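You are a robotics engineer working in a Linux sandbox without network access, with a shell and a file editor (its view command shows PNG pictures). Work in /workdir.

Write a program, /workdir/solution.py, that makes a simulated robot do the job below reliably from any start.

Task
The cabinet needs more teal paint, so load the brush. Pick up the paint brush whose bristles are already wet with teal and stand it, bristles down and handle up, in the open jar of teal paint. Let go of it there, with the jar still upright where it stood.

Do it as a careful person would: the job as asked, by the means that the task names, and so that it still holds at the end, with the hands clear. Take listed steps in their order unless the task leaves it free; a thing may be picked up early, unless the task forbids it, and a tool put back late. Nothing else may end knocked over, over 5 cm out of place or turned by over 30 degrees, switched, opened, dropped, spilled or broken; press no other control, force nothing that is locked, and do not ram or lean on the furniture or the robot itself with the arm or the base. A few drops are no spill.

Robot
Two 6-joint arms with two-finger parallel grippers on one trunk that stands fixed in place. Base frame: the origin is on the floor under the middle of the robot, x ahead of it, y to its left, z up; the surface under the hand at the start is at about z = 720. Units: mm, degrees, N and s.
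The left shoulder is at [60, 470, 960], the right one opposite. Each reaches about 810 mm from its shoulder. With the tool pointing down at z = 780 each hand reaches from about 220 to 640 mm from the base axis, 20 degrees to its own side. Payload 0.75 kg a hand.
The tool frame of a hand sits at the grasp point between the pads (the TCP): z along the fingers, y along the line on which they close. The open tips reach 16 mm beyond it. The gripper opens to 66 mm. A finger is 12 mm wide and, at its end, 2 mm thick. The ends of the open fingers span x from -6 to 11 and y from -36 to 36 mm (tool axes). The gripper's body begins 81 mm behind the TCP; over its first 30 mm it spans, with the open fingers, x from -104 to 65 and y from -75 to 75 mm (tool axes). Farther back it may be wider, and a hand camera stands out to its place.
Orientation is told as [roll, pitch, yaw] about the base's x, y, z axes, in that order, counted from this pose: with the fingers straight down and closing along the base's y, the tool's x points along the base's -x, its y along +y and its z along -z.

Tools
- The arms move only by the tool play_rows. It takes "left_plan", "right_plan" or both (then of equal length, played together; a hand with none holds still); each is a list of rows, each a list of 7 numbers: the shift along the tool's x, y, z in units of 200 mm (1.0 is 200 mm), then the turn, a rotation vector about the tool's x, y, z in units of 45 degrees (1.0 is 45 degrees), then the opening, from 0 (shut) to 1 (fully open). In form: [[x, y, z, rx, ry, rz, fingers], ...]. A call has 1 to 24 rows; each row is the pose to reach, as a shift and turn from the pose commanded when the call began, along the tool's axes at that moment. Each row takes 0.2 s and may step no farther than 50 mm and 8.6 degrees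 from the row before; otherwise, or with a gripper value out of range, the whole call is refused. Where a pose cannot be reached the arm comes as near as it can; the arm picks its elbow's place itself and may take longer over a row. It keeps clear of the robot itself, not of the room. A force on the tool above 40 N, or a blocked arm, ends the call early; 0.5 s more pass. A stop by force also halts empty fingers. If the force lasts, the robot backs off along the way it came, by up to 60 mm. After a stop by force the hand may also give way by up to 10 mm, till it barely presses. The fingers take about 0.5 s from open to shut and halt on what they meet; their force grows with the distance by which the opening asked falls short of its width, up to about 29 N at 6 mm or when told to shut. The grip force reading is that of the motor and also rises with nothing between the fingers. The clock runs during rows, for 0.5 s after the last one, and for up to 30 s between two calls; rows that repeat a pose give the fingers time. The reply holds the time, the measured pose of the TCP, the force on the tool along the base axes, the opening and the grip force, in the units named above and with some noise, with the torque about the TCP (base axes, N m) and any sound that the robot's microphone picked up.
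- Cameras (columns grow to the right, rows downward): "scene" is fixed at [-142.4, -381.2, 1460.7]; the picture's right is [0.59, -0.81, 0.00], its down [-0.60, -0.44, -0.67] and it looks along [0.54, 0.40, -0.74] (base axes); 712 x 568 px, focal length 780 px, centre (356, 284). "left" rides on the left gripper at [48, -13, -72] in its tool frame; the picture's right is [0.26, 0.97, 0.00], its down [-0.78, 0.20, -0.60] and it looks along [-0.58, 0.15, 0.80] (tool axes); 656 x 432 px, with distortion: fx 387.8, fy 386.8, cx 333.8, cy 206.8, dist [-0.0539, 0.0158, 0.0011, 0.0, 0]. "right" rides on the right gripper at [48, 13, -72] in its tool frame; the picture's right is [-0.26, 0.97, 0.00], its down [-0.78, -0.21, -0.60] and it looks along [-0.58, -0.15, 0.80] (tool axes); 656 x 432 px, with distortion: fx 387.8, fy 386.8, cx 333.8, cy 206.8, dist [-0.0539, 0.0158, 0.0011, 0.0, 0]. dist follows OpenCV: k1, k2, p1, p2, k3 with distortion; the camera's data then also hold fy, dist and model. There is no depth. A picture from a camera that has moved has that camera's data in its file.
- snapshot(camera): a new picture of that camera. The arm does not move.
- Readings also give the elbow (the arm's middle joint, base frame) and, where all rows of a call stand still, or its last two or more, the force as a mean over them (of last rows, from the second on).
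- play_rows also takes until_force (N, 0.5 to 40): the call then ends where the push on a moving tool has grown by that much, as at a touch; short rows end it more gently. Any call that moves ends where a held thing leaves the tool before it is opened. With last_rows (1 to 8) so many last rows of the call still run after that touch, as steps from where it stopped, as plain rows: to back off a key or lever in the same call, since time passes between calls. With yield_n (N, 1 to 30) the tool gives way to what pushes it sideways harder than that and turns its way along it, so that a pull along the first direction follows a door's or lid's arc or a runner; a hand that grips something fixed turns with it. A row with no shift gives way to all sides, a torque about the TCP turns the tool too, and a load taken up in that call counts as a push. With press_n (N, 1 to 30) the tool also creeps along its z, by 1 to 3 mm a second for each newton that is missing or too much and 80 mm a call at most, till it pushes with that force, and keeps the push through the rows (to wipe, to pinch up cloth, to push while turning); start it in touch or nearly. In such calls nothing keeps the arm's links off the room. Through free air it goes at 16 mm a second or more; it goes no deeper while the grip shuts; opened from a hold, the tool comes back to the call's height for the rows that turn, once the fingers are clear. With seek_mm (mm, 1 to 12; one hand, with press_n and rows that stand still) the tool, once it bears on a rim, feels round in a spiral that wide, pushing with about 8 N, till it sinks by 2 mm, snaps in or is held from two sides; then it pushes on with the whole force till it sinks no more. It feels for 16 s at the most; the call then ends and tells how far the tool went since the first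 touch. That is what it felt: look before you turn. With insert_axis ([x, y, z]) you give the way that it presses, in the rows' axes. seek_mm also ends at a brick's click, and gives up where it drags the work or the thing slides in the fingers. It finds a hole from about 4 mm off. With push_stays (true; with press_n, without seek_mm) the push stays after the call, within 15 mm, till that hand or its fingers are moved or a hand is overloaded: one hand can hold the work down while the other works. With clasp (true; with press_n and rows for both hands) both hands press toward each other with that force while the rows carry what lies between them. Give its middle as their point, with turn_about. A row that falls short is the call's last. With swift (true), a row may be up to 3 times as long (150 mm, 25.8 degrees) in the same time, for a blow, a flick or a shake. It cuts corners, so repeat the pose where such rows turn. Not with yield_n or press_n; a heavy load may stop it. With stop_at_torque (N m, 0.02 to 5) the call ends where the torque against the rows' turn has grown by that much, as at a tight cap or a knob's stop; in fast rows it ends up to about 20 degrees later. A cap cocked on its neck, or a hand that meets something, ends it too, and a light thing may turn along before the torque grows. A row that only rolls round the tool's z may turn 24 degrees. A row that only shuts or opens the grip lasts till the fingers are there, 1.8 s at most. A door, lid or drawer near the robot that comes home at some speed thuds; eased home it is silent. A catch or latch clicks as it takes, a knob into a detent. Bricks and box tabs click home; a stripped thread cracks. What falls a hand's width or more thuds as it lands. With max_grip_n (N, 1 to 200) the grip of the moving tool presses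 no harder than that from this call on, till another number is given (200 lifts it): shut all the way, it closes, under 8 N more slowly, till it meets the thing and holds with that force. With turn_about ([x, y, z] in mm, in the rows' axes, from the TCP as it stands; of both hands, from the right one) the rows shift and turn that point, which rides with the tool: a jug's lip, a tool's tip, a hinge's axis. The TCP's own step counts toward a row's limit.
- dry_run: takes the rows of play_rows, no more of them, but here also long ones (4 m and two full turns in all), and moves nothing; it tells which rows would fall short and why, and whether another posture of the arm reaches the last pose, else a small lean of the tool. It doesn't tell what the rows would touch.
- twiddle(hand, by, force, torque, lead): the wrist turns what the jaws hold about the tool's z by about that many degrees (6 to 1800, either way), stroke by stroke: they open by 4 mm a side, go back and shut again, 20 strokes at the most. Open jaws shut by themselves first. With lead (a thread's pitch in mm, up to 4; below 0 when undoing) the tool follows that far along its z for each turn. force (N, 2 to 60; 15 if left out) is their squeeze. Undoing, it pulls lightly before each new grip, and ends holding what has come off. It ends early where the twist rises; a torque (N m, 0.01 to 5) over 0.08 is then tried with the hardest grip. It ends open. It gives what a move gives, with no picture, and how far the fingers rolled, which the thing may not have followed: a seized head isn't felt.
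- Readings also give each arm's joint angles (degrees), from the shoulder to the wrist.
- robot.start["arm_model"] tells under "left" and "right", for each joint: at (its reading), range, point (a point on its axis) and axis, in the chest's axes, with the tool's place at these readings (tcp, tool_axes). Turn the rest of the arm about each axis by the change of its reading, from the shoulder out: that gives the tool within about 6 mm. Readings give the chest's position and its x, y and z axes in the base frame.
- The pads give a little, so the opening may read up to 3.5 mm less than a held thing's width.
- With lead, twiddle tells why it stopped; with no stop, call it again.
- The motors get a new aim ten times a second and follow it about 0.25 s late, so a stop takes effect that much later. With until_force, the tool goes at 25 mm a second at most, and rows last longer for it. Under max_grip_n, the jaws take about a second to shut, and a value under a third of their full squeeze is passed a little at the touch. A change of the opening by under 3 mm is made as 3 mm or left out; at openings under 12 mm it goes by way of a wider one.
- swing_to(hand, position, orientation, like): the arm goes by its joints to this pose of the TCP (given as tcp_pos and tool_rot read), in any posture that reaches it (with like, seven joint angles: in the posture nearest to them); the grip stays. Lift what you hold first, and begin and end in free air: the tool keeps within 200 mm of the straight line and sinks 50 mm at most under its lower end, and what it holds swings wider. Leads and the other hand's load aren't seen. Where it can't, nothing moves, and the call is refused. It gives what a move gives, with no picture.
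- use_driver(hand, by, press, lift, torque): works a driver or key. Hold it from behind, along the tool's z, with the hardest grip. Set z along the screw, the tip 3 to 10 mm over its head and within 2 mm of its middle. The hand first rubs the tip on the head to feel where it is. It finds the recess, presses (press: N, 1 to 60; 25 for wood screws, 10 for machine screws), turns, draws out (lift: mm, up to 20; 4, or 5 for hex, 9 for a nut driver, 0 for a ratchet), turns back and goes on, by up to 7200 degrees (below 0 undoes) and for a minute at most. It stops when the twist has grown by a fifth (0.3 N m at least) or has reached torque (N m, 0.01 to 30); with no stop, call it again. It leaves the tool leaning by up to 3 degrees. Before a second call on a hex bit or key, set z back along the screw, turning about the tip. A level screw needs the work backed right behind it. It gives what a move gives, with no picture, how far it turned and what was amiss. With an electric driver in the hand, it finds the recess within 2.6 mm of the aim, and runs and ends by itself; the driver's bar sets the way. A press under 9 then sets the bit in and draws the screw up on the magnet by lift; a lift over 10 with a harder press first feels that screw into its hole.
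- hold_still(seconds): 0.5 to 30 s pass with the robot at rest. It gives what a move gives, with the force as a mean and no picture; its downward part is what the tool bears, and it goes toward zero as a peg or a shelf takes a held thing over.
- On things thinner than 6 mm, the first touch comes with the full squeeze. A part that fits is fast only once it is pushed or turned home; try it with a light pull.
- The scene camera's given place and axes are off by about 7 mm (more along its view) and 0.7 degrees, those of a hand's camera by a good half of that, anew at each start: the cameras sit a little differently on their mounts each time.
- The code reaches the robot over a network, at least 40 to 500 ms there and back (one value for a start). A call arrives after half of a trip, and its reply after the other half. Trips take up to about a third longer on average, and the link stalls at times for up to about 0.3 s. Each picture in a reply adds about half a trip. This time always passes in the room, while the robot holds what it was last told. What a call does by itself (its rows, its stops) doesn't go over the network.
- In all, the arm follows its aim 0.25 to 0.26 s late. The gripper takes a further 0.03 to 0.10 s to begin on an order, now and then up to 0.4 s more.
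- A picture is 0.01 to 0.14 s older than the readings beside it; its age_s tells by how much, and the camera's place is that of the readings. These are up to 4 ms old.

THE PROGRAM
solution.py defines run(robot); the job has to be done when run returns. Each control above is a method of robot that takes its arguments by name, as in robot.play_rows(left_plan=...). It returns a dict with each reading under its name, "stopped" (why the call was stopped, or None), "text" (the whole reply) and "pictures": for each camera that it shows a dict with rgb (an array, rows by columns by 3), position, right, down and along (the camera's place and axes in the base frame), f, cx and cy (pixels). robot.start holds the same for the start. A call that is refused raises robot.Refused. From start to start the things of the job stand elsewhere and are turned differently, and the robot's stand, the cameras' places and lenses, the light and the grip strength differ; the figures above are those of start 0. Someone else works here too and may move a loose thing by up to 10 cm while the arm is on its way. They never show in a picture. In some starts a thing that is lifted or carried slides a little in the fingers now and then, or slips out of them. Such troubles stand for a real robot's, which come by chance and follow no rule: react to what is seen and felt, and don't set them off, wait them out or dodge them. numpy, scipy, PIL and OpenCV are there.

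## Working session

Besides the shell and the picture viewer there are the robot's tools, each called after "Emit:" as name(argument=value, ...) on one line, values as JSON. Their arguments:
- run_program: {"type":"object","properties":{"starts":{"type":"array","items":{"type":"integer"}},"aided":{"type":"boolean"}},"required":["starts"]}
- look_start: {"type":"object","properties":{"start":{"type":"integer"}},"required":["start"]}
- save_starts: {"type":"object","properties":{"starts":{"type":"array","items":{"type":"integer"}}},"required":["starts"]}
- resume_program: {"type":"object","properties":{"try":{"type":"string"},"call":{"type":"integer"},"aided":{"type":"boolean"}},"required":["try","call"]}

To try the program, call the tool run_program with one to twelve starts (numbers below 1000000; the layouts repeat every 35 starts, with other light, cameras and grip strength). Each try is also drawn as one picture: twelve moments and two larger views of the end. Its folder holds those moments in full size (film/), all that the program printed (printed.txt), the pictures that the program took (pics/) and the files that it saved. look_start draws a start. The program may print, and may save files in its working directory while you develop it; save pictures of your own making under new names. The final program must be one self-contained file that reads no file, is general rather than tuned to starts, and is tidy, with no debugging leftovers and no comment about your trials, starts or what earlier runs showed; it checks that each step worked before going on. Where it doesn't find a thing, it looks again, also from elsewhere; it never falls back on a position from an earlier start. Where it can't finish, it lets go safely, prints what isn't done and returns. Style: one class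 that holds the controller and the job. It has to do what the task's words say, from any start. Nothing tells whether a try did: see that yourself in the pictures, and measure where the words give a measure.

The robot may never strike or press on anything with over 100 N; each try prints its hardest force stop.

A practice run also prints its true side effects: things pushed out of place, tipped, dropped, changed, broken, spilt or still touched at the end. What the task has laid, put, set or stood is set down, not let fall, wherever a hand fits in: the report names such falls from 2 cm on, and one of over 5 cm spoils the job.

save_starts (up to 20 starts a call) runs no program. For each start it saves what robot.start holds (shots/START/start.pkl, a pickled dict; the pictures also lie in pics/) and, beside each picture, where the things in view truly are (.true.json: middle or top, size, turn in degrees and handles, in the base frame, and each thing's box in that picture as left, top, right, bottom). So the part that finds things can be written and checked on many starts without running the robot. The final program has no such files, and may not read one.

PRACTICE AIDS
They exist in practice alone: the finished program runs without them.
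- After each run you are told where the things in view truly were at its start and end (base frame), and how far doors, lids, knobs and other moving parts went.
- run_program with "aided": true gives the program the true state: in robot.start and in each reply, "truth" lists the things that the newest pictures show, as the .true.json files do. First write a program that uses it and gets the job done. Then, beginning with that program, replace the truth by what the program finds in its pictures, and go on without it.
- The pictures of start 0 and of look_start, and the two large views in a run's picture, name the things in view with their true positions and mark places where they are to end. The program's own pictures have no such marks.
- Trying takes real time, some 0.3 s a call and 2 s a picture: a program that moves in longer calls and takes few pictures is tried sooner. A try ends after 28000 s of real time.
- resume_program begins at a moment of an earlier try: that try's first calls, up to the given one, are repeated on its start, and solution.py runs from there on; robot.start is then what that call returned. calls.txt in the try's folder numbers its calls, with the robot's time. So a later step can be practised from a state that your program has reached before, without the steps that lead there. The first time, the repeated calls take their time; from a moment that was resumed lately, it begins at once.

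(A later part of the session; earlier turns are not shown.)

View /tmp/ends048.png

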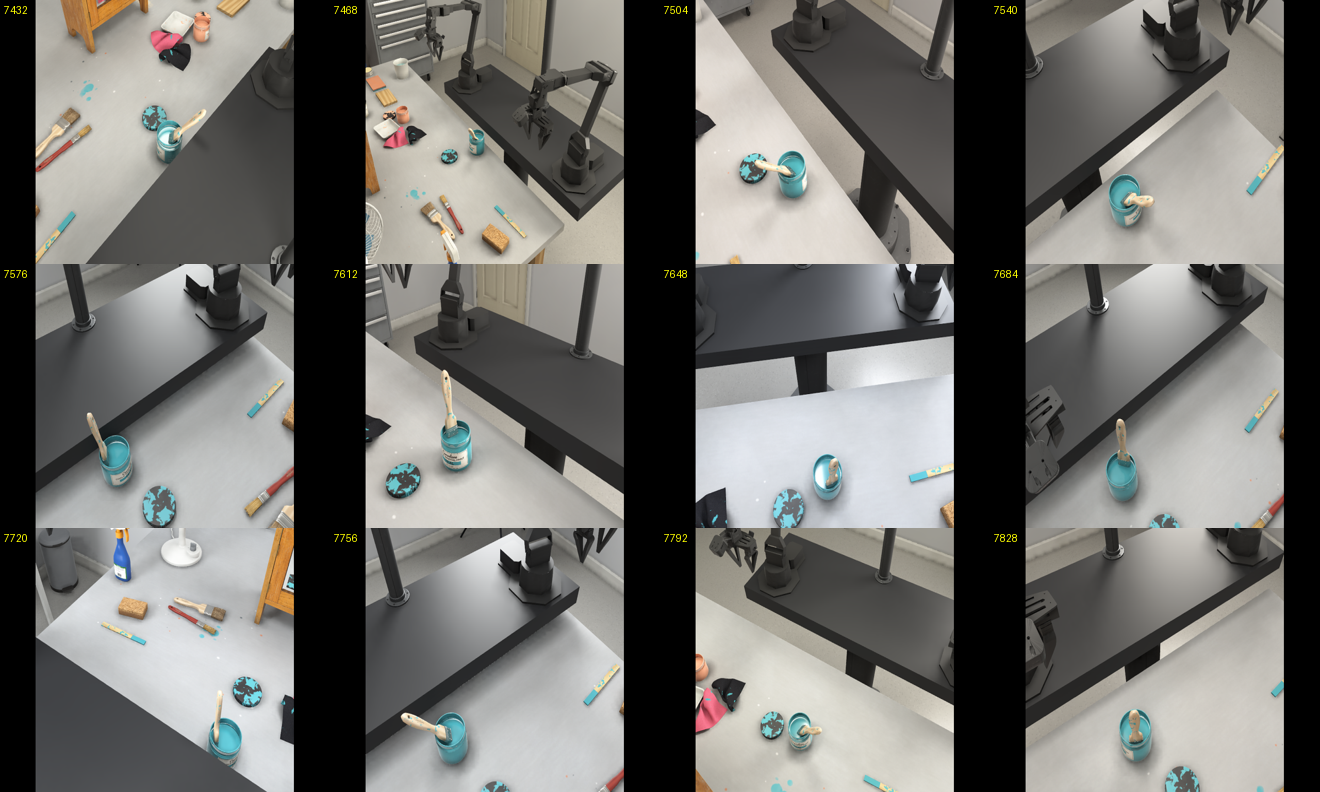

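View /workdir/runs/049_start8188/film.png

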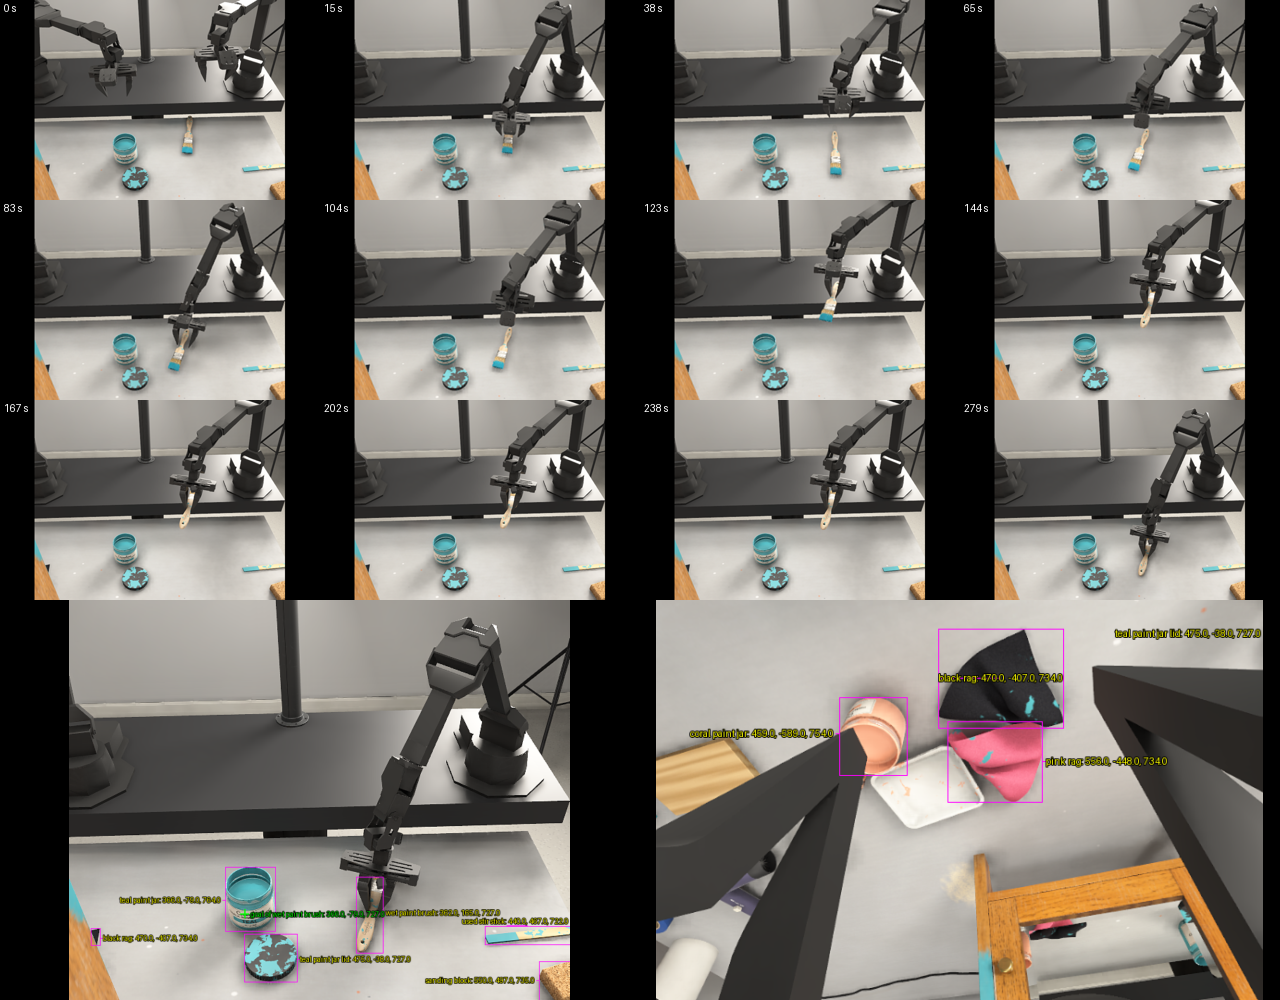

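```bash
cd /workdir && cat runs/049_start8188/calls.txt | awk '{printf "%s:%s:%s  ", $1,$2,$4} END{print ""}' && ls runs/049_start8188/pics | tr '\n' ' '
```

```text
1:0.2:snapshot  2:6.4:play_rows  3:9.1:play_rows  4:9.4:snapshot  5:10.0:snapshot  6:12.2:play_rows  7:12.4:snapshot  8:13.8:play_rows  9:14.1:snapshot  10:15.3:play_rows  11:16.3:play_rows  12:17.2:play_rows  13:18.1:play_rows  14:19.1:play_rows  15:20.0:play_rows  16:21.0:play_rows  17:22.9:play_rows  18:25.3:play_rows  19:26.2:play_rows  20:27.2:play_rows  21:28.2:play_rows  22:29.3:play_rows  23:30.2:play_rows  24:31.1:play_rows  25:32.1:play_rows  26:33.0:play_rows  27:34.4:play_rows  28:35.9:play_rows  29:38.5:play_rows  30:39.9:play_rows  31:43.4:play_rows  32:43.6:snapshot  33:44.2:snapshot  34:47.9:play_rows  35:48.1:snapshot  36:49.6:play_rows  37:50.6:play_rows  38:50.9:snapshot  39:53.3:play_rows  40:54.6:play_rows  41:56.0:play_rows  42:59.1:play_rows  43:59.4:snapshot  44:65.3:play_rows  45:65.5:snapshot  46:66.1:snapshot  47:69.9:play_rows  48:70.2:snapshot  49:71.6:play_rows  50:72.5:play_rows  51:73.5:play_rows  52:74.4:play_rows  53:74.7:snapshot  54:76.4:play_rows  55:77.3:play_rows  56:78.3:play_rows  57:79.3:play_rows  58:80.4:play_rows  59:81.3:play_rows  60:82.3:play_rows  61:83.2:play_rows  62:84.1:play_rows  63:85.9:play_rows  64:88.9:play_rows  65:90.5:play_rows  66:92.0:play_rows  67:93.5:play_rows  68:94.9:play_rows  69:98.2:play_rows  70:98.5:snapshot  71:103.6:play_rows  72:103.8:snapshot  73:104.4:snapshot  74:106.9:play_rows  75:107.2:snapshot  76:108.6:play_rows  77:109.7:play_rows  78:110.0:snapshot  79:111.2:play_rows  80:112.1:play_rows  81:113.1:play_rows  82:114.0:play_rows  83:115.0:play_rows  84:115.9:play_rows  85:116.8:play_rows  86:118.0:play_rows  87:119.7:play_rows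  88:123.4:play_rows  89:123.7:snapshot  90:124.2:snapshot  91:130.3:play_rows  92:133.8:play_rows  93:137.8:play_rows  94:138.8:play_rows  95:139.7:play_rows  96:142.4:play_rows  97:143.8:play_rows  98:144.0:snapshot  99:144.5:snapshot  100:145.8:play_rows  101:149.8:play_rows  102:150.9:play_rows  103:153.7:play_rows  104:155.0:play_rows  105:155.3:snapshot  106:155.8:snapshot  107:157.1:play_rows  108:161.0:play_rows  109:161.9:play_rows  110:162.9:play_rows  111:165.6:play_rows  112:167.1:play_rows  113:167.4:snapshot  114:167.9:snapshot  115:169.2:play_rows  116:173.2:play_rows  117:174.1:play_rows  118:175.1:play_rows  119:177.8:play_rows  120:179.1:play_rows  121:179.4:snapshot  122:179.9:snapshot  123:181.2:play_rows  124:185.2:play_rows  125:186.3:play_rows  126:189.1:play_rows  127:190.4:play_rows  128:190.7:snapshot  129:191.1:snapshot  130:192.4:play_rows  131:196.3:play_rows  132:197.2:play_rows  133:198.2:play_rows  134:200.9:play_rows  135:202.3:play_rows  136:202.5:snapshot  137:203.0:snapshot  138:204.6:play_rows  139:208.6:play_rows  140:209.5:play_rows  141:210.5:play_rows  142:213.2:play_rows  143:214.6:play_rows  144:214.8:snapshot  145:215.3:snapshot  146:216.6:play_rows  147:220.6:play_rows  148:221.7:play_rows  149:224.4:play_rows  150:225.8:play_rows  151:226.0:snapshot  152:226.5:snapshot  153:227.8:play_rows  154:231.8:play_rows  155:232.7:play_rows  156:233.7:play_rows  157:236.5:play_rows  158:237.8:play_rows  159:238.1:snapshot  160:238.5:snapshot  161:239.8:play_rows  162:243.8:play_rows  163:245.0:play_rows  164:247.8:play_rows  165:249.1:play_rows  166:249.3:snapshot  167:249.9:snapshot  168:251.2:play_rows  169:255.2:play_rows  170:256.1:play_rows  171:257.0:play_rows  172:259.8:play_rows  173:261.1:play_rows  174:261.4:snapshot  175:261.9:snapshot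  176:263.2:play_rows  177:267.1:play_rows  178:268.3:play_rows  179:271.0:play_rows  180:272.4:play_rows  181:273.3:play_rows  182:277.3:play_rows  183:278.3:play_rows  184:279.3:play_rows  
000_left.json 000_left.png 000_right.json 000_right.png 000_scene.json 000_scene.png 001_scene.json 001_scene.png 005_left.json 005_left.png 006_scene.json 006_scene.png 008_left.json 008_left.png 010_left.json 010_left.png 038_left.json 038_left.png 040_scene.json 040_scene.png 042_left.json 042_left.png 046_left.json 046_left.png 052_scene.json 052_scene.png 055_left.json 055_left.png 056_scene.json 056_scene.png 058_left.json 058_left.png 064_left.json 064_left.png 085_scene.json 085_scene.png 087_left.json 087_left.png 089_scene.json 089_scene.png 091_left.json 091_left.png 094_left.json 094_left.png 108_scene.json 108_scene.png 109_left.json 109_left.png 119_scene.json 119_scene.png 120_left.json 120_left.png 127_scene.json 127_scene.png 128_left.json 128_left.png 136_scene.json 136_scene.png 137_left.json 137_left.png 145_scene.json 145_scene.png 146_left.json 146_left.png 153_scene.json 153_scene.png 154_left.json 154_left.png 162_scene.json 162_scene.png 163_left.json 163_left.png 171_scene.json 171_scene.png 172_left.json 172_left.png 178_scene.json 178_scene.png 179_left.json 179_left.png 186_scene.json 186_scene.png 187_left.json 187_left.png 193_scene.json 193_scene.png 194_left.json 194_left.png 201_scene.json 201_scene.png 202_left.json 202_left.png 
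```

```bash
cd /workdir && cat dev/p_head.py dev/p_arm.py
```

```text
"""Stand the teal-wet brush, bristles down, in the open jar of teal paint.

One hand takes the brush by its neck and turns it upright; the other hand's
camera watches brush and jar and guides the brush in. Lengths are in mm, angles
in degrees, poses are 4 x 4 matrices in the base frame.
"""
import itertools
from functools import partial

import cv2
import numpy as np
from scipy.spatial.transform import Rotation

TABLE_Z = 720.0
UP = np.array([0.0, 0.0, 1.0])

# Brush frame: origin at the bristle tips, x to the handle's end, z through the flat face.
BRUSH_STATIONS = [0, 48, 80, 98, 104, 110, 116, 127, 140, 160, 185, 200, 215, 224, 228]
BRUSH_HALF_WIDTHS = [21, 19.5, 18.5, 18, 15, 10.5, 8.5, 7.5, 8.3, 11, 13.3, 12.7, 10, 5.5, 1]
BRUSH_HALF_THICKNESS = 5.5
BRUSH_AXIS_Z = TABLE_Z + 7.0
BRUSH_LENGTH = 228.0
PAINT_END, BRISTLE_END, FERRULE_END, SHOULDER_END, NECK = 27.0, 48.0, 80.0, 98.0, 130.0

# Jar frame: origin under its middle, on the table.
JAR_RADIUS, RIM_RADIUS, FOOT_RADIUS = 43.8, 42.5, 43.1
JAR_HEIGHT, JAR_FLOOR = 88.0, 3.0

# Tool frame: where the pads take the brush, and the hand as spheres (x, y, z, radius).
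FINGER_CORNERS = np.array([[-6.0, 0.0, 16.0], [11.0, 0.0, 16.0]])
FINGER_SPHERES = [(x, side * y, z, r) for side in (-1, 1)
                  for x, y, z, r in ((2, 34, 6, 8), (1, 40, -20, 13), (-14, 43, -55, 14), (16, 43, -55, 14))]
BODY_SPHERES = [(x, side * y, z, r) for side in (-1, 1)
                for x, y, z, r in ((-9, 64, -92, 13), (9, 64, -92, 13), (-16, 30, -94, 15), (16, 30, -94, 15))]
BODY_SPHERES += [(54, 0, -80, 16), (-90, 0, -106, 29), (-48, 0, -118, 16),
                 (0, 0, -120, 34), (0, 0, -160, 40), (0, 0, -200, 42)]
HAND_SPHERES = np.array(FINGER_SPHERES + BODY_SPHERES, float)
CAMERA_IN_TOOL = np.array([48.0, 0.0, -72.0])
CAMERA_PITCH = 36.0
FULL_OPENING, LEAST_HELD_WIDTH, LEAST_NECK_WIDTH = 66.0, 1.5, 13.3

# The robot's own table-like base plate, and the room that the hands may use.
PLATE_LOW, PLATE_HIGH = np.array([-240.0, -600.0, 768.0]), np.array([176.0, 600.0, 827.0])
PLATE_MARGIN = 25.0    # how far off a camera may have the plate's edge
WORK_AREA = (np.array([90.0, -480.0]), np.array([720.0, 520.0]))
HAND_X_RANGE = (-120.0, 700.0)
CARRY_Z = 985.0

# Putting the brush in: the tips' height over the jar's floor, the lean, and how far off the jar's middle
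# the brush's axis passes the rim when it leans there. A steep brush stays put on the slippery floor.
HOVER_HEIGHT, MOUTH_HEIGHT = 122.0, 72.0
LEAN, RIM_CONTACT = 2.5, 26.5
RETREAT = 70.0

# How far the held brush may be off where it is expected, along and about its own axes:
# by the arm's error at first sight, by its play from look to look, and by sliding between the pads.
ARM_SPREAD, SWAY_SPREAD, SLIP_SPREAD = (15, 12, 15, 4, 20, 6), (3, 4, 4, 1, 2.5, 2), (15, 0, 12, 0, 20, 0)

# Joints rest this far off their command (weight), give or take the dead band (friction).
JOINT_SAG = np.array([0.0, -1.35, -0.4, 0.0, 0.0, 0.0])
DEAD_BAND = np.array([0.15, 1.1, 0.45, 0.25, 0.3, 0.2])

ATTEMPTS, TRIES_PER_GRASP, BEARINGS_PER_GRIP = 14, 2, 4
HANDS = ("left", "right")
OTHER = {"left": "right", "right": "left"}


class Setback(Exception):
    """A step did not work; the job starts over from a fresh look."""


def turn(axis, degrees):
    """Pose that turns about x (0), y (1) or z (2)."""
    c, s = np.cos(np.radians(degrees)), np.sin(np.radians(degrees))
    i, j = (axis + 1) % 3, (axis + 2) % 3
    pose = np.eye(4)
    pose[i, i], pose[i, j], pose[j, i], pose[j, j] = c, -s, s, c
    return pose


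def shift(x=0.0, y=0.0, z=0.0):
    pose = np.eye(4)
    pose[:3, 3] = x, y, z
    return pose


def apply(pose, points):
    return np.asarray(points, float) @ pose[:3, :3].T + pose[:3, 3]


def unit(vectors):
    return vectors / (np.linalg.norm(vectors, axis=-1, keepdims=True) + 1e-9)


def heading(vector):
    return np.degrees(np.arctan2(vector[1], vector[0]))


def wrap(degrees):
    return (degrees + 180.0) % 360.0 - 180.0


def twist_between(start, end):
    """Shift and rotation vector from one pose to another, in the first one's axes."""
    step = np.linalg.inv(start) @ end
    return np.r_[step[:3, 3], Rotation.from_matrix(step[:3, :3]).as_rotvec(degrees=True)]


def twisted(pose, twist):
    step = shift(*twist[:3])
    step[:3, :3] = Rotation.from_rotvec(twist[3:], degrees=True).as_matrix()
    return pose @ step


FINGERS_DOWN = turn(1, 180)
PADS = shift(z=10)    # a held brush swings about this point of the tool
FLAT, ON_EDGE = np.eye(4), shift(z=10) @ turn(0, 90)    # how a brush can lie on the table


class BrushLoader:
    """Controller and job."""

    def __init__(self, robot):
        self.robot = robot
        self.state = robot.start
        self.arms = {hand: self.read_arm(robot.start, hand) for hand in HANDS}
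        self.slack = {hand: np.zeros(6) for hand in HANDS}
        self.fingers = {hand: 1.0 for hand in HANDS}
        self.holder = None      # the hand that holds the brush
        self.seat = None        # the brush's pose in that hand's tool frame
        self.in_hand = None     # the same as measured at the jar, which takes up the arm's own error
        self.jar = None         # the jar's foot
        self.brush = None       # the brush's pose on the table, as if it lay flat
        self.lie = FLAT         # how it really lies there
        self.stood = None       # the brush's pose in the jar, once it may be there
        self.table_views = []   # latest pictures that show where the table is free
        self.jar_sights = {}    # for each camera: its pose, the jar's pose as it had it, and the edges it saw
        self.tried_grasps = []      # hand and tool pose of each grasp that was set out for
        self.tried_bearings = []    # the ways of leaning the brush that were tried with the present grip

    # ------------------------------------------------------------------ arm geometry

    @staticmethod
    def read_arm(start, hand):
        model = start["arm_model"][hand]
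        shoulder, elbow, wrist = np.array(model["point"])[[1, 3, 5]]
        upper = elbow - shoulder
        crank = heading([upper[2], upper @ np.cross(model["axis"][1], UP)]) - model["at"][1]
        limits = np.delete(np.array(model["range"], float), 2, axis=0)
        limits[2, 0], limits[4, 0] = crank + 10, 8.0    # a bent elbow and wrist keep the arm off singular postures
        return {
            "shoulder": shoulder + start["chest position"],
            "lengths": [np.linalg.norm(link) for link in (upper, wrist - elbow, model["tcp"] - wrist)],
            "crank": crank,
            "sign": np.sign(model["axis"][0][2]),
            "limits": limits,
        }

    def forward(self, hand, joints):
        """Tool pose and elbow position at these joint angles."""
        arm = self.arms[hand]
        (upper, fore, tool), sign = arm["lengths"], arm["sign"]
        elbow = (shift(*arm["shoulder"]) @ turn(2, sign * joints[0])
                 @ turn(1, joints[1] + arm["crank"]) @ shift(z=upper))
        pose = (elbow @ turn(1, joints[2] - arm["crank"]) @ shift(z=fore) @ turn(2, sign * joints[3])
                @ turn(1, joints[4]) @ turn(2, sign * joints[5]) @ shift(z=tool))
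        return pose, elbow[:3, 3]

    def inverse(self, hand, pose):
        """Joint angles for a tool pose, elbow up; they may lie outside the joints' ranges."""
        arm = self.arms[hand]
        (upper, fore, tool), sign = arm["lengths"], arm["sign"]
        wrist = pose[:3, 3] - tool * pose[:3, 2] - arm["shoulder"]
        if np.linalg.norm(wrist) > upper + fore + 2:
            return np.full(6, 999.0)
        bend = np.arccos(np.clip((wrist @ wrist - upper ** 2 - fore ** 2) / (2 * upper * fore), -1, 1))
        lean = np.degrees(np.arctan2(np.hypot(*wrist[:2]), wrist[2])
                          - np.arctan2(fore * np.sin(bend), upper + fore * np.cos(bend)))
        rest = (turn(2, heading(wrist)) @ turn(1, lean + np.degrees(bend))).T @ pose
        return np.array([sign * heading(wrist), lean - arm["crank"], np.degrees(bend) + arm["crank"],
                         sign * heading(rest[:2, 2]), np.degrees(np.arccos(np.clip(rest[2, 2], -1, 1))),
                         sign * heading([-rest[2, 0], rest[2, 1]])])

    def joint_room(self, hand, pose):
        """Degrees left to the nearest joint limit; the shoulder's count double, as it moves least."""
        joints, limits = self.inverse(hand, pose), self.arms[hand]["limits"]
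        return (np.minimum(joints - limits[:, 0], limits[:, 1] - joints) * [1, 2, 1, 1, 1, 1]).min()

    def spheres(self, hand, pose):
        """Hand, forearm and upper arm as rows of x, y, z, radius."""
        _, elbow = self.forward(hand, self.inverse(hand, pose))
        own = apply(pose, HAND_SPHERES[:, :3])
        links = np.r_[np.linspace(own[-1], elbow, 7)[1:], np.linspace(elbow, self.arms[hand]["shoulder"], 6)[1:]]
        return np.r_[np.c_[own, HAND_SPHERES[:, 3]], np.c_[links, np.full(len(links), 36.0)]]

    @staticmethod
    def brush_spheres(pose):
        stations = np.arange(10.0, BRUSH_LENGTH, 21.0)
        return np.c_[apply(pose, stations[:, None] * [1, 0, 0]),
                     np.interp(stations, BRUSH_STATIONS, BRUSH_HALF_WIDTHS)]

    @staticmethod
    def gap_between(first, second):
        distance = np.linalg.norm(first[:, None, :3] - second[None, :, :3], axis=-1)
        return (distance - first[:, None, 3] - second[None, :, 3]).min()

    @staticmethod
    def gap_to_plate(spheres):
        outside = np.maximum(np.maximum(PLATE_LOW - spheres[:, :3], spheres[:, :3] - PLATE_HIGH), 0)
        return (np.linalg.norm(outside, axis=1) - spheres[:, 3]).min()

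    def gap_to_jar(self, spheres):
        if self.jar is None:
            return np.inf
        aside = np.linalg.norm(spheres[:, :2] - self.jar[:2], axis=1) - JAR_RADIUS - 2
        above = spheres[:, 2] - TABLE_Z - JAR_HEIGHT
        return (np.hypot(np.maximum(aside, 0), np.maximum(above, 0)) - spheres[:, 3]).min()

    def clearance(self, hand, pose, obstacles=None):
        """Least gap of the arm to table clutter, jar, robot and `obstacles` (spheres)."""
        arm = self.spheres(hand, pose)
        own, body = arm[:len(HAND_SPHERES)], arm[len(FINGER_SPHERES):]
        turrets = np.array([[*(self.arms[side]["shoulder"] - drop * UP), 75.0]
                            for side in HANDS for drop in (30, 100)])
        gaps = [self.gap_to_plate(arm), self.gap_to_jar(arm),
                (body[:, 2] - body[:, 3]).min() - TABLE_Z - 22,
                self.gap_between(own, np.r_[turrets, arm[-5:]]),
                (own[:, 0] - own[:, 3]).min() - HAND_X_RANGE[0], HAND_X_RANGE[1] - (own[:, 0] + own[:, 3]).max()]
        if obstacles is not None:
            gaps.append(self.gap_between(arm, obstacles) - 25)
        return min(gaps)

    def fits(self, hand, poses, obstacles=None, room=6.0, gap=12.0):
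        return all(self.joint_room(hand, pose) >= room and self.clearance(hand, pose, obstacles) >= gap
                   for pose in poses)

    def in_the_way(self, hand):
        """Spheres of the other arm, and of the brush if that arm holds it or it stands in the jar."""
        other = OTHER[hand]
        brush = self.pose(other) @ self.in_hand if self.holder == other else self.stood
        spheres = self.spheres(other, self.pose(other))
        return spheres if brush is None else np.r_[spheres, self.brush_spheres(brush)]

    # ------------------------------------------------------------------ paths

    @staticmethod
    def line(start, end, step=25.0, step_degrees=6.0):
        """Poses along the straight line and the shortest turn, without the start."""
        twist = twist_between(start, end)
        count = int(max(np.linalg.norm(twist[:3]) / step, np.linalg.norm(twist[3:]) / step_degrees)) + 1
        return [twisted(start, twist * k / count) for k in range(1, count + 1)]

    def lines(self, poses, step=20.0, step_degrees=6.0):
        return [pose for start, end in zip(poses, poses[1:]) for pose in self.line(start, end, step, step_degrees)]

    def raised(self, hand, pose, height):
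        """The pose lifted to that height, and drawn towards the shoulder as far as the arm's reach asks."""
        upper, fore, tool = self.arms[hand]["lengths"]
        wrist = pose[:3, 3] - tool * pose[:3, 2] - self.arms[hand]["shoulder"]
        rise, reach = max(0.0, height - pose[2, 3]), max(np.linalg.norm(wrist), 0.96 * (upper + fore))
        pull = max(0.0, np.hypot(*wrist[:2]) - np.sqrt(max(0.0, reach ** 2 - (wrist[2] + rise) ** 2)))
        return shift(*(rise * UP - pull * unit(wrist * [1, 1, 0]))) @ pose

    def paths(self, hand, start, end):
        """Ways to a pose: straight; straight, but turning as the joints would; by the joints alone."""
        yield self.line(start, end)
        first, last = self.inverse(hand, start), self.inverse(hand, end)
        count = int(max(np.abs(last - first).max() / 5, np.linalg.norm((end - start)[:3, 3]) / 22)) + 1
        swing = [self.forward(hand, joints)[0] for joints in np.linspace(first, last, count + 1)[1:]]
        yield list(self.placed(swing, np.linspace(start[:3, 3], end[:3, 3], count + 1)[1:]))
        yield swing

    def leg(self, hand, start, end, obstacles, lowest):
        """The first of these ways that is smooth for the joints and keeps clear of everything, or None."""
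        room = min(2.0, self.joint_room(hand, start) - 1)
        gap = min(15.0, self.clearance(hand, start, obstacles) - 3, self.clearance(hand, end, obstacles) - 3)
        lowest = min(lowest, start[2, 3] - 5, end[2, 3] - 5)
        for path in self.paths(hand, start, end):
            joints = np.array([self.inverse(hand, pose) for pose in [start] + path])
            if (np.abs(np.diff(joints, axis=0)).max() < 14 and min(pose[2, 3] for pose in path) >= lowest
                    and self.fits(hand, path, obstacles, room, gap)):
                return path
        return None

    def route(self, hand, start, end, obstacles, lowest=CARRY_Z - 20):
        """A path that goes up, across and down as far as it has to, or None."""
        raised = partial(self.raised, hand)
        detours = [[raised(start, height), raised(end, height)] for height in (lowest + 10, 1060, 1140)]
        if min(start[2, 3], end[2, 3]) > 890:
            detours += [[raised(start, lowest + 10)], [raised(end, lowest + 10)], []]
        detours.append([raised(start, CARRY_Z), self.parking_pose(hand), raised(end, CARRY_Z)])
        for detour in detours:
            stops = [start] + [pose for pose in detour if not np.allclose(pose, start) and not np.allclose(pose, end)]
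            if not self.fits(hand, stops[1:], obstacles, 2.0, 5.0):
                continue
            legs = [self.leg(hand, here, there, obstacles, lowest) for here, there in zip(stops, stops[1:] + [end])]
            if all(legs):
                return sum(legs, [])
        return None

    def parking_pose(self, hand):
        x, y, z = self.arms[hand]["shoulder"]
        return shift(x + 250, y * 0.9, z + 120) @ FINGERS_DOWN

    # ------------------------------------------------------------------ moving

    def pose(self, hand):
        pose = shift(*self.state[hand + "_tcp_pos"])
        pose[:3, :3] = Rotation.from_euler("xyz", self.state[hand + "_tool_rot"], degrees=True).as_matrix()
        return pose @ FINGERS_DOWN

    def opening(self, hand):
        return self.state[hand + "_opening"]

    def play(self, hand, twists, **options):
        rows = [[*(twist[:3] / 200), *(twist[3:] / 45), self.fingers[hand]] for twist in twists]
        try:
            self.state = self.robot.play_rows(**{hand + "_plan": np.array(rows).tolist()}, **options)
        except self.robot.Refused as refusal:
            raise Setback(f"a move was refused ({refusal})") from None
        if self.holder == hand and self.opening(hand) < LEAST_HELD_WIDTH:
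            self.holder = None
            if np.linalg.norm((self.pose(hand) @ self.in_hand)[:2, 3] - self.jar[:2]) < JAR_RADIUS:
                self.stood = self.standing(0.0, 0.0)
            raise Setback("the brush slipped out of the fingers")

    def follow(self, hand, path, **options):
        """Go along a path, leading each joint by its dead band; tells whether it ran to its end."""
        joints, slack = self.inverse(hand, self.pose(hand)), self.slack[hand]
        aims = [self.forward(hand, joints + JOINT_SAG + slack)[0]]
        first = joints
        for pose in path:
            before, joints = joints, self.inverse(hand, pose)
            if np.abs(joints - before).max() > 40:
                raise Setback("a pose is out of the arm's reach")
            slack = np.clip(slack + 5 * (joints - before), -DEAD_BAND, DEAD_BAND)
            aims += self.line(aims[-1], self.forward(hand, joints + JOINT_SAG + slack)[0], 45.0, 8.0)
        done, base = True, 0
        while done and base < len(aims) - 1:
            chunk = [twist_between(aims[base], aim) for aim in aims[base + 1:base + 25]]
            turned = np.array([np.linalg.norm(twist[3:]) for twist in chunk])
            chunk = chunk[:max(1, int(np.cumprod(turned < 120).sum()))]
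            self.play(hand, chunk, **options)
            base += len(chunk)
            done = not self.state["stopped"] and "out of reach" not in self.state["text"]
        reached = self.inverse(hand, self.pose(hand))
        lagging = np.where(np.abs(reached - first) < 0.5, joints - reached, 0)
        self.slack[hand] = np.clip(slack + lagging, -DEAD_BAND, DEAD_BAND)
        self.note("follow", hand, path[-1], len(path))
        return done

    def move(self, hand, path):
        if not self.follow(hand, path):
            raise Setback(f"the {hand} arm did not get through ({self.state['stopped'] or 'out of reach'})")

    def ease_off(self, hand, push):
        """Take back a part of the command (base frame) that the hand could not follow."""
        rows = int(np.linalg.norm(push) / 20) + 1
        self.play(hand, np.linspace(0, np.r_[-push @ self.pose(hand)[:3, :3], 0, 0, 0], rows + 1)[1:])

    def settle(self, hand, target, point=(0, 0, 0), tolerance=2.5, step=25.0):
        """Go straight to a pose and correct until `point` (tool frame) is within the tolerance."""
        push = np.zeros(3)
        for _ in range(4):
            self.move(hand, self.line(self.pose(hand), target, step))
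            if np.linalg.norm(apply(self.pose(hand), point) - apply(target, point)) < tolerance:
                return
            push += (target - self.pose(hand))[:3, 3]
            if np.linalg.norm(push) > 25 or (push[2] < -5 and self.state[hand + "_force"][2] > 16):
                self.ease_off(hand, push)
                raise Setback(f"something is in the {hand} hand's way")

    def touch_down(self, hand, target, leeway):
        """Step down until the hand or its load rests, at most `leeway` below `target`, and take the push off."""
        push = np.zeros(3)
        for _ in range(20):
            height = (self.pose(hand) - target)[2, 3]
            goal = shift(z=height - (3.0 if height < 10 else 4.5)) @ target
            if not self.follow(hand, [goal]):
                return
            lag = (goal - self.pose(hand))[:3, 3]
            push = lag + (push if lag[2] < -1.5 else 0)
            pressing = self.state[hand + "_force"][2] > 16 and lag[2] < -1
            if pressing or -push[2] > 4 + 0.6 * max(height, 0) or (goal - target)[2, 3] < -leeway:
                break
        self.ease_off(hand, push - 2 * UP)
        self.note("follow", hand, target, 0)

    def bend_elbow(self, hand):
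        """Draw an outstretched arm in by its joints, as straight moves do not tell which way the elbow gives."""
        joints = np.delete(self.state[hand + "_joint angles"], 2)
        bend = joints[2] - self.arms[hand]["crank"]
        if bend > 12:
            return
        joints += (25 - bend) * np.array([0, -0.5, 1, 0, -0.5, 0])
        pose = self.forward(hand, joints)[0]
        orientation = Rotation.from_matrix((pose @ FINGERS_DOWN)[:3, :3]).as_euler("xyz", degrees=True)
        try:
            self.state = self.robot.swing_to(hand=hand, position=pose[:3, 3].tolist(),
                                             orientation=orientation.tolist(), like=np.insert(joints, 2, 0).tolist())
        except self.robot.Refused as refusal:
            print(f"The {hand} arm stays outstretched ({refusal}).")

    def rise(self, hand, height):
        start = self.pose(hand)
        if start[2, 3] < height - 5:
            heights = np.linspace(start[2, 3], height, int((height - start[2, 3]) / 25) + 2)[1:]
            self.follow(hand, [self.raised(hand, start, z) for z in heights])

    def travel(self, hand, target, lowest=CARRY_Z - 20):
        path = self.route(hand, self.pose(hand), target, self.in_the_way(hand), lowest)
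        if path is None:
            raise Setback(f"there is no clear way for the {hand} arm")
        self.move(hand, path)

    def park(self, hand):
        if np.linalg.norm((self.pose(hand) - self.parking_pose(hand))[:3, 3]) > 30:
            self.travel(hand, self.parking_pose(hand))

    def park_both(self):
        """Park the hand that has a clear way first."""
        left_first = self.route("left", self.pose("left"), self.parking_pose("left"), self.in_the_way("left"))
        for hand in HANDS if left_first else HANDS[::-1]:
            self.park(hand)

    def set_fingers(self, hand, opening, rows=3):
        self.fingers[hand] = float(np.clip(opening / FULL_OPENING, 0, 1))
        self.play(hand, [np.zeros(6)] * rows)

    def look(self, camera):
        return self.make_view(camera, self.robot.snapshot(camera=camera)["pictures"][camera])
```

```bash
cd /workdir && cat dev/p_job.py
```

```text
    # ------------------------------------------------------------------ finding the things

    def take_in(self, view):
        """Fill in whichever of jar and brush is still missing from this view."""
        self.table_views = self.table_views[-3:] + [view]
        if self.jar is None:
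            jar, _ = self.find_jar(view)
            self.jar = None if jar is None else np.r_[jar[:2, 3], TABLE_Z]
        if self.brush is None:
            brush = self.find_lying_brush(view)
            if brush is not None:
                self.brush, self.stood = self.on_table(brush), None
        return self.jar is not None and self.brush is not None

    def overviews(self):
        """Views of the table: the scene, the same with the arms out of its way, then from both hands."""
        yield self.look("scene")
        self.park_both()
        yield self.look("scene")
        for x, y, hand in itertools.product((340, 500, 240), (100, -100, 290), HANDS[::-1]):
            target = np.array([x, y * np.sign(self.arms[hand]["shoulder"][1]), TABLE_Z])
            for bearing, slope in itertools.product((0, 45, -45), (15, 35)):
                pose = self.watching_pose(target, bearing, slope, 400)
                parked = self.spheres(OTHER[hand], self.parking_pose(OTHER[hand]))
                if self.fits(hand, [pose], parked):
                    self.park(OTHER[hand])
                    self.travel(hand, pose)
                    yield self.look(hand)
                    break

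    def survey(self):
        """Find jar and brush anew; only if no view shows the wet tips may they lie under the base plate."""
        self.jar = self.brush = None
        self.table_views, views = [], []
        for view in self.overviews():
            views.append(view)
            if self.take_in(view):
                return
        if self.jar is None:
            raise Setback("the jar was not found")
        for view in views:
            brush = self.find_tucked_brush(view)
            if brush is not None:
                self.brush, self.stood, self.table_views = self.on_table(brush), None, [view]
                return
        raise Setback("the wet brush was not found")

    def sight_jar(self, camera):
        """A new view, its pose corrected so that the jar stands at its known place; None if the jar is not in it.

        Its "nudge" is how far the jar has gone since this camera's last look from the same place.
        """
        view = self.look(camera)
        eye, before, seen = self.jar_sights.get(camera, (np.zeros((4, 4)), None, 0))
        agreeing = 0
        if np.linalg.norm(eye - view["pose"]) < 8.0:
            jar, agreeing = self.fit(view, self.jar_edges, before, (3, 3, 0.5, 0.1, 0.1, 0.01))
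            self.note("jarrefit", view, jar, agreeing)
        if agreeing < max(30, 0.6 * seen):
            jar, seen = self.find_jar(view, self.jar)
            if jar is None:
                return None
            before = jar
        nudge = (jar - before)[:2, 3]
        self.jar_sights[camera] = view["pose"], shift(*nudge) @ before, seen
        if not self.agrees(view, jar, self.jar):
            self.jar, self.jar_sights = np.r_[jar[:2, 3], TABLE_Z], {}
            raise Setback("the jar is not where it was seen before")
        return dict(view, pose=shift(*self.jar) @ np.linalg.inv(jar) @ view["pose"], nudge=nudge)

    # ------------------------------------------------------------------ taking and laying down the brush

    def line_up(self):
        """Plan the grasp and confirm it from the hand's camera; plans anew if the brush lies elsewhere."""
        for _ in range(4):
            plan = self.plan_pick()
            if plan is None:
                self.park_both()
                self.table_views.append(self.look("scene"))
                self.tried_grasps = []
                plan = self.plan_pick()
            if plan is None:
                raise Setback("neither hand can take the brush where it lies")
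            hand, grip, outlook, way = plan
            self.note("plan", hand, grip, way)
            self.tried_grasps.append((hand, self.brush @ grip))
            self.park(OTHER[hand])
            self.travel(hand, outlook)
            view = self.look(hand)
            seen = self.find_tucked_brush(view, apply(self.brush, [NECK, 0, 0]))
            if seen is None:
                seen = self.find_lying_brush(view, apply(self.brush, [BRISTLE_END, 0, 0]))
            if seen is None:
                raise Setback("the brush is no longer where it was seen")
            self.table_views.append(view)
            change = twist_between(self.brush, self.on_table(seen))
            if (np.linalg.norm(change[:2]) < 50 and abs(change[5]) < 15
                    and self.joint_room(hand, self.on_table(seen) @ grip) > 1):
                self.sight_jar("scene")
                self.lie = ON_EDGE if abs(seen[2, 1]) > 0.7 else FLAT
                return hand, grip, way, self.levelled(seen)
            print("The brush does not lie where the grasp was planned.")
            self.brush = self.on_table(seen)
        raise Setback("no planned grasp suits the brush as the hands see it")

    def close_look(self, hand, expected):
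        """The brush's pose from close by, where the picture shows only a part of it."""
        view = self.look(hand)
        neck, yaw = apply(expected, [NECK, 0, 0]), heading(expected[:3, 0])
        steps = np.arange(-21, 22, 3.0)
        poses = np.array([self.lying(neck + [dx, dy, dz], yaw + turned)
                          for dx, dy, dz, turned in itertools.product(steps, steps, (-8, 0, 8), (-4, 0, 4))])
        seen = self.confirm_lying_brush(view, poses @ self.lie, 0.2, 28)
        if seen is None:
            raise Setback("the brush is not under the hand")
        return self.levelled(seen)

    def grasp(self, hand, grip, brush):
        """Come down in stages, correcting by sight, rest the fingertips on the table and close."""
        station = apply(grip, FINGER_CORNERS.mean(axis=0))[0]
        half_width = np.interp(station, BRUSH_STATIONS, BRUSH_HALF_WIDTHS)
        width = 2 * (half_width if self.lie is FLAT else BRUSH_HALF_THICKNESS)
        above = self.raised(hand, self.on_table(brush) @ grip, (self.on_table(brush) @ grip)[2, 3] + 75)
        self.move(hand, self.leg(hand, self.pose(hand), above, None, 0.0) or self.line(self.pose(hand), above))
        before = self.close_look(hand, brush)
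        self.settle(hand, shift(z=30) @ before @ grip)
        brush = self.close_look(hand, before)
        self.brush = self.on_table(brush)
        self.note("grasp", hand, brush, grip)
        if np.linalg.norm(apply(brush - before, [NECK, 0, 0])[:2]) > 14:
            raise Setback("the brush has been moved under the hand")
        if abs(brush[2, 3] - BRUSH_AXIS_Z) > 22:
            raise Setback("the brush does not lie on the table")
        self.fingers[hand] = min(1.0, (width + 30) / FULL_OPENING)
        self.settle(hand, shift(z=16) @ brush @ grip)
        self.touch_down(hand, brush @ grip, 8.0)
        self.set_fingers(hand, 0.0, 4)
        self.note("shut", hand, None, width)
        if not width - 7 < self.opening(hand) < width + 9:
            raise Setback("the fingers did not close on the brush's handle")
        self.holder = hand
        self.seat = self.in_hand = np.linalg.inv(grip) @ self.lie
        self.tried_bearings = []

    def check_grip(self, hand):
        """Look from the holding hand whether the brush has swung down, rolled or slid between the fingers."""
        view, tool = self.look(hand), self.pose(hand)
        roll = turn(0, 90 if self.opening(hand) < LEAST_NECK_WIDTH else 0)
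        swings = np.array([PADS @ turn(1, swing) for swing in range(0, 360, 6)])
        swings = swings[(tool @ swings)[:, 2, 0] > (tool @ self.seat)[2, 0] - 0.2]
        slides = [shift(-station, aside, sag) @ roll
                  for station in range(110, 211, 10) for aside in (-4, 0, 4) for sag in range(-24, 25, 6)]
        seats = (swings[:, None] @ np.array(slides)).reshape(-1, 4, 4)
        scores = self.brush_score(view, tool @ seats)
        as_before = ((np.linalg.norm(seats[:, :3, 3] - self.seat[:3, 3], axis=1) < 40)
                     & (np.abs(seats[:, :3, 1] @ self.seat[:3, 1]) > 0.7))
        self.note("seat", view, tool @ seats[scores.argmax()], (scores[as_before].max(initial=0), scores.max(), self.opening(hand)))
        if scores.max() > max(0.2, 1.7 * scores[as_before].max(initial=0)):
            print("The brush has turned in the fingers.")
            self.seat = seats[scores.argmax()]
        self.in_hand = self.seat

    def release(self, hand):
        self.holder = None
        self.set_fingers(hand, self.opening(hand) + 4)
        self.set_fingers(hand, self.opening(hand) + 25)

    def lay_down(self, hand, target):
        """Lower the hand with the brush until the fingertips rest on the table, and let go."""
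        self.settle(hand, shift(z=15) @ target)
        self.touch_down(hand, target, 20.0)
        self.release(hand)
        self.withdraw(hand)

    def put_back(self, hand):
        """Lay the held brush down where it lay, or on a free spot nearby."""
        self.park(OTHER[hand])
        as_flat = min((self.seat @ turn(0, roll) for roll in range(0, 360, 90)),
                      key=lambda seat: seat[2, 2] - 2 * abs(seat[1, 1]))
        spots = [self.brush, *itertools.islice(self.free_spots(), 30)]
        for slant, spot in itertools.product(range(0, 91, 15), spots):
            way = self.way_down(hand, np.linalg.inv(as_flat), spot, slant)
            if way and self.can_reach(hand, way[0], self.pose(hand)):
                self.travel(hand, way[0])
                self.move(hand, self.lines(way[:-1]))
                self.lay_down(hand, way[-1])
                return
        raise Setback("there is no place to lay the brush down")

    def withdraw(self, hand):
        """Take an empty hand up out of the things on the table, and open it."""
        if self.opening(hand) < 30:
            self.set_fingers(hand, 40.0)
        self.rise(hand, CARRY_Z - 40)
        self.set_fingers(hand, FULL_OPENING)

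    def pick_up(self):
        """Leave the brush held at carrying height; if it lies awkwardly, move it to a better spot first."""
        for _ in range(3):
            hand, grip, way, seen = self.line_up()
            self.grasp(hand, grip, seen)
            lifted = way[-1][2, 3] > TABLE_Z + 100
            drift = self.pose(hand) @ np.linalg.inv(shift(z=-22) @ way[0])
            poses = [self.pose(hand)] + [drift @ pose for pose in way[:2]] + (way[2:] if lifted else way[2:-1])
            self.move(hand, self.lines(poses))
            if lifted:
                return
            print("Moving the brush to where it can be taken by its neck.")
            self.brush = way[-1] @ np.linalg.inv(grip)
            self.lay_down(hand, way[-1])
        raise Setback("the brush could not be brought to a good spot")

    # ------------------------------------------------------------------ standing the brush in the jar

    def seek_held_brush(self, view, expected, lowest):
        """The held brush's pose as one view has it, allowing for slip in the fingers; None if not seen."""
        pivot, steps = shift(x=NECK), np.arange(-48, 49, 6.0)
        turns = [expected @ pivot @ turn(1, pitch) @ turn(2, yaw) @ np.linalg.inv(pivot)
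                 for pitch in range(-48, 49, 6) for yaw in (-6, 0, 6)]
        moves = np.array([shift(*(right * view["pose"][:3, 0] + down * view["pose"][:3, 1]))
                          for right in steps for down in steps])
        poses = (moves[:, None] @ np.array(turns)[None]).reshape(-1, 4, 4)

        def score(view, poses):
            likeness = (poses[:, :3, 0] @ expected[:3, 0]) ** 0.5
            return self.brush_score(view, poses, lowest) * likeness

        pose, best = self.best_pose(score, view, poses)
        self.note("held", view, pose, best)
        if best < 0.3:
            return None
        pose, agreeing = self.fit(view, partial(self.brush_edges, lowest=lowest), pose, (15, 15, 15, 5, 15, 8))
        self.note("heldfit", view, pose, agreeing)
        return pose if agreeing >= 20 else None

    def fit_held_brush(self, seeds, expected, spread, lowest):
        """The pose that suits all views, starting from a guess for each, and how many edges agree with it."""
        edges, centre = partial(self.brush_edges, lowest=lowest), shift(x=NECK)
        matches = [self.match_edges(view, edges, seed, 6.0) for view, seed in seeds]
        pose, agreeing = seeds[0][1], 0
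        for scale, reach_mm in ((12.0, None), (4.0, 4.5), (2.0, 3.0), (1.2, 3.0), (1.0, None)):
            pose, agreeing = self.solve_pose(matches, pose, expected, np.array(spread, float), scale, centre)
            if reach_mm:
                matches = [self.match_edges(view, edges, pose, reach_mm) for view, _ in seeds]
        self.note("joint", [view for view, _ in seeds], pose, (agreeing, twist_between(expected @ centre, pose @ centre)))
        return pose, agreeing

    def measure_brush(self, hand, views, spread, lowest=0.0):
        """Renew the brush's pose in the hand: where it was expected, unless the views show it better elsewhere."""
        expected, views = self.pose(hand) @ self.in_hand, [view for view in views if view]
        if all(view["name"] == "scene" for view in views):
            raise Setback("the watching hand does not see the jar")
        pose, agreeing = self.fit_held_brush([(view, expected) for view in views], expected, spread, lowest)
        seeds = [(view, self.seek_held_brush(view, expected, lowest)) for view in views]
        seeds = [(view, seed) for view, seed in seeds if seed is not None]
        if seeds:
            loose = np.maximum(spread, SLIP_SPREAD)
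            slid, _ = self.fit_held_brush(seeds, expected, loose, lowest)
            slid, count = self.fit_held_brush([(view, slid) for view in views], expected, loose, lowest)
            if count > 1.15 * agreeing:
                pose, agreeing = slid, count
        if not seeds or agreeing < 30:
            raise Setback("the held brush is not seen")
        self.in_hand = np.linalg.inv(self.pose(hand)) @ pose
        return pose

    def hover(self, hand):
        """Carry the brush over the jar and measure from two sides how it sits in the hand."""
        watcher = OTHER[hand]
        self.park(watcher)
        self.sight_jar("scene")
        self.check_grip(hand)
        bearings = sorted(self.bearings(hand, self.in_hand, self.pose(hand)),
                          key=lambda option: any(abs(wrap(option[1] - tried)) < 20 for tried in self.tried_bearings))
        plan = self.plan_insertion(hand, self.in_hand, self.pose(hand), bearings)
        if plan is None or len(self.tried_bearings) >= BEARINGS_PER_GRIP:
            self.put_back(hand)
            raise Setback("the hand cannot bring the brush into the jar with this grip")
        bearing, lookouts = plan
        self.tried_bearings.append(bearing)
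        over_jar = self.insertion_poses(bearing, self.in_hand)[0]
        self.travel(hand, over_jar, max(CARRY_Z - 20, over_jar[2, 3] - 15))
        views = []
        for lookout in lookouts:
            self.travel(watcher, lookout)
            views.append(self.sight_jar(watcher))
        views.append(self.sight_jar("scene"))
        if sum(view is not None for view in views) < 2:
            raise Setback("the jar is not seen from two sides")
        self.measure_brush(hand, views, ARM_SPREAD)
        swing = wrap(heading(self.in_hand[[2, 0], 0]) - heading(self.seat[[2, 0], 0]))
        if abs(swing) > 15:
            self.seat = PADS @ turn(1, swing) @ np.linalg.inv(PADS) @ self.seat
            raise Setback("the brush has swung in the fingers")
        return bearing

    def steer(self, hand, target, lowest, tolerance, step=12.0):
        """Move and look until the brush's head is at `target`; tells whether it met the jar on the way."""
        head = np.array([[0, 0, 0], [FERRULE_END, 0, 0]])
        for _ in range(4):
            self.settle(hand, target @ np.linalg.inv(self.in_hand), apply(self.in_hand, head.mean(axis=0)),
                        tolerance * 0.6, step)
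            view = self.sight_jar(OTHER[hand])
            pose = self.measure_brush(hand, [view, self.sight_jar("scene")], SWAY_SPREAD, lowest)
            miss = np.linalg.norm((apply(pose, head) - apply(target, head)) * [1, 1, 0.6], axis=1).max()
            self.note("stage", hand, pose, (lowest, miss, view["nudge"]))
            if lowest >= FERRULE_END and np.linalg.norm(view["nudge"]) > 1.2 and miss < 15:
                return True
            if miss < tolerance:
                break
        if miss > 9:
            raise Setback("the brush does not go where it is steered")
        return False

    def lower_in(self, hand, bearing):
        """Lower the brush into the jar in stages, looking after each, down to the floor, leaning towards the rim."""
        self.steer(hand, self.standing(bearing, HOVER_HEIGHT - 14), 0.0, 7.0)
        self.steer(hand, self.standing(bearing, MOUTH_HEIGHT), PAINT_END + 2, 6.0)
        rest = self.standing(bearing, 0, gap=0.0)
        if (self.steer(hand, self.standing(bearing, 28, gap=8.0), FERRULE_END, 5.0)
                or self.steer(hand, self.standing(bearing, 20, gap=0.0), FERRULE_END, 2.5, 4.0)):
            brush = self.pose(hand) @ self.in_hand
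            rest = brush @ shift(x=rest[2, 3] - brush[2, 3])
        self.note("peek", hand, None, "at rim")
        self.touch_down(hand, shift(z=4) @ rest @ np.linalg.inv(self.in_hand), 0.0)
        self.note("peek", hand, None, "down")

    def let_go(self, hand):
        """Open, draw back and see how the brush has settled; gives the watching hand's view of it."""
        self.stood = self.pose(hand) @ self.in_hand
        self.release(hand)
        self.note("peek", hand, None, "released")
        self.move(hand, self.line(self.pose(hand), self.pose(hand) @ shift(z=-RETREAT), 12.0))
        self.set_fingers(hand, FULL_OPENING)
        view = self.sight_jar(OTHER[hand])
        self.locate_in_jar([view, self.sight_jar("scene")])
        return view

    def well_apart(self, eye, other):
        """Whether two cameras see the jar from clearly different sides."""
        centre = self.jar + 140 * UP
        return unit(eye - centre) @ unit(other - centre) < np.cos(np.radians(38))

    def locate_in_jar(self, views):
        """Renew the standing brush's pose; tells whether two sides show its handle rising out of the upright jar."""
        leaning = itertools.product(range(0, 360, 4), (0, 8), range(0, 46, 3), (-6, 0, 6))
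        poses = np.array([self.standing(*way) for way in leaning])
        sights = [(view["pose"][:3, 3], self.brush_score(view, poses, SHOULDER_END)) for view in views if view]
        scores = np.zeros(len(poses))
        for (eye, first), (other, second) in itertools.combinations(sights, 2):
            if self.well_apart(eye, other):
                scores = np.maximum(scores, np.minimum(first, second))
        self.note("stands", [view for view in views if view], poses[scores.argmax()], scores.max())
        if scores.max() < 0.65:
            return False
        self.stood = poses[scores.argmax()]
        return True

    def inspect_jar(self, views):
        """Clear the hands and tell whether the brush stands in the jar; in doubt, look from more sides."""
        self.park_both()
        views = views + [self.sight_jar("scene")]
        eyes = [view["pose"][:3, 3] for view in views if view]
        for hand in HANDS * 2:
            if self.locate_in_jar(views):
                return True
            obstacles, parked = self.in_the_way(hand), self.spheres(OTHER[hand], self.pose(OTHER[hand]))
            for _, _, lookout in self.lookouts(hand, obstacles, parked):
                eye = apply(lookout, CAMERA_IN_TOOL)
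                if (all(self.well_apart(eye, other) for other in eyes)
                        and self.route(hand, self.pose(hand), lookout, obstacles)):
                    self.travel(hand, lookout)
                    views.append(self.sight_jar(hand))
                    eyes.append(eye)
                    self.park(hand)
                    break
        return self.locate_in_jar(views)

    # ------------------------------------------------------------------ the job

    def attempt(self):
        """Do whatever is left of the job."""
        for hand in HANDS:
            self.bend_elbow(hand)
        if self.stood is not None and self.jar is not None and self.inspect_jar([]):
            return
        if self.holder is None:
            self.survey()
            self.pick_up()
        hand = self.holder
        self.lower_in(hand, self.hover(hand))
        if not self.inspect_jar([self.let_go(hand)]):
            raise Setback("the brush is not seen standing in the jar")

    def recover(self):
        """Bring the arms up into free air after a setback."""
        for hand in HANDS:
            if hand == self.holder:
                self.rise(hand, CARRY_Z)
            else:
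                self.withdraw(hand)
        if self.holder is None:
            self.park_both()

    def give_up(self):
        if self.holder:
            self.put_back(self.holder)
        self.park_both()

    @staticmethod
    def succeeds(step):
        try:
            step()
        except Setback as setback:
            print(f"Setback: {setback}.")
            return False
        return True

    def run(self):
        for _ in range(ATTEMPTS):
            if self.succeeds(self.attempt):
                print("Done: the brush stands in the jar.")
                self.note("peek", "left", None, "end")
                return
            self.succeeds(self.recover)
        self.succeeds(self.give_up)
        print("Not done: the brush is not seen standing in the jar.")


def run(robot):
    BrushLoader(robot).run()
```

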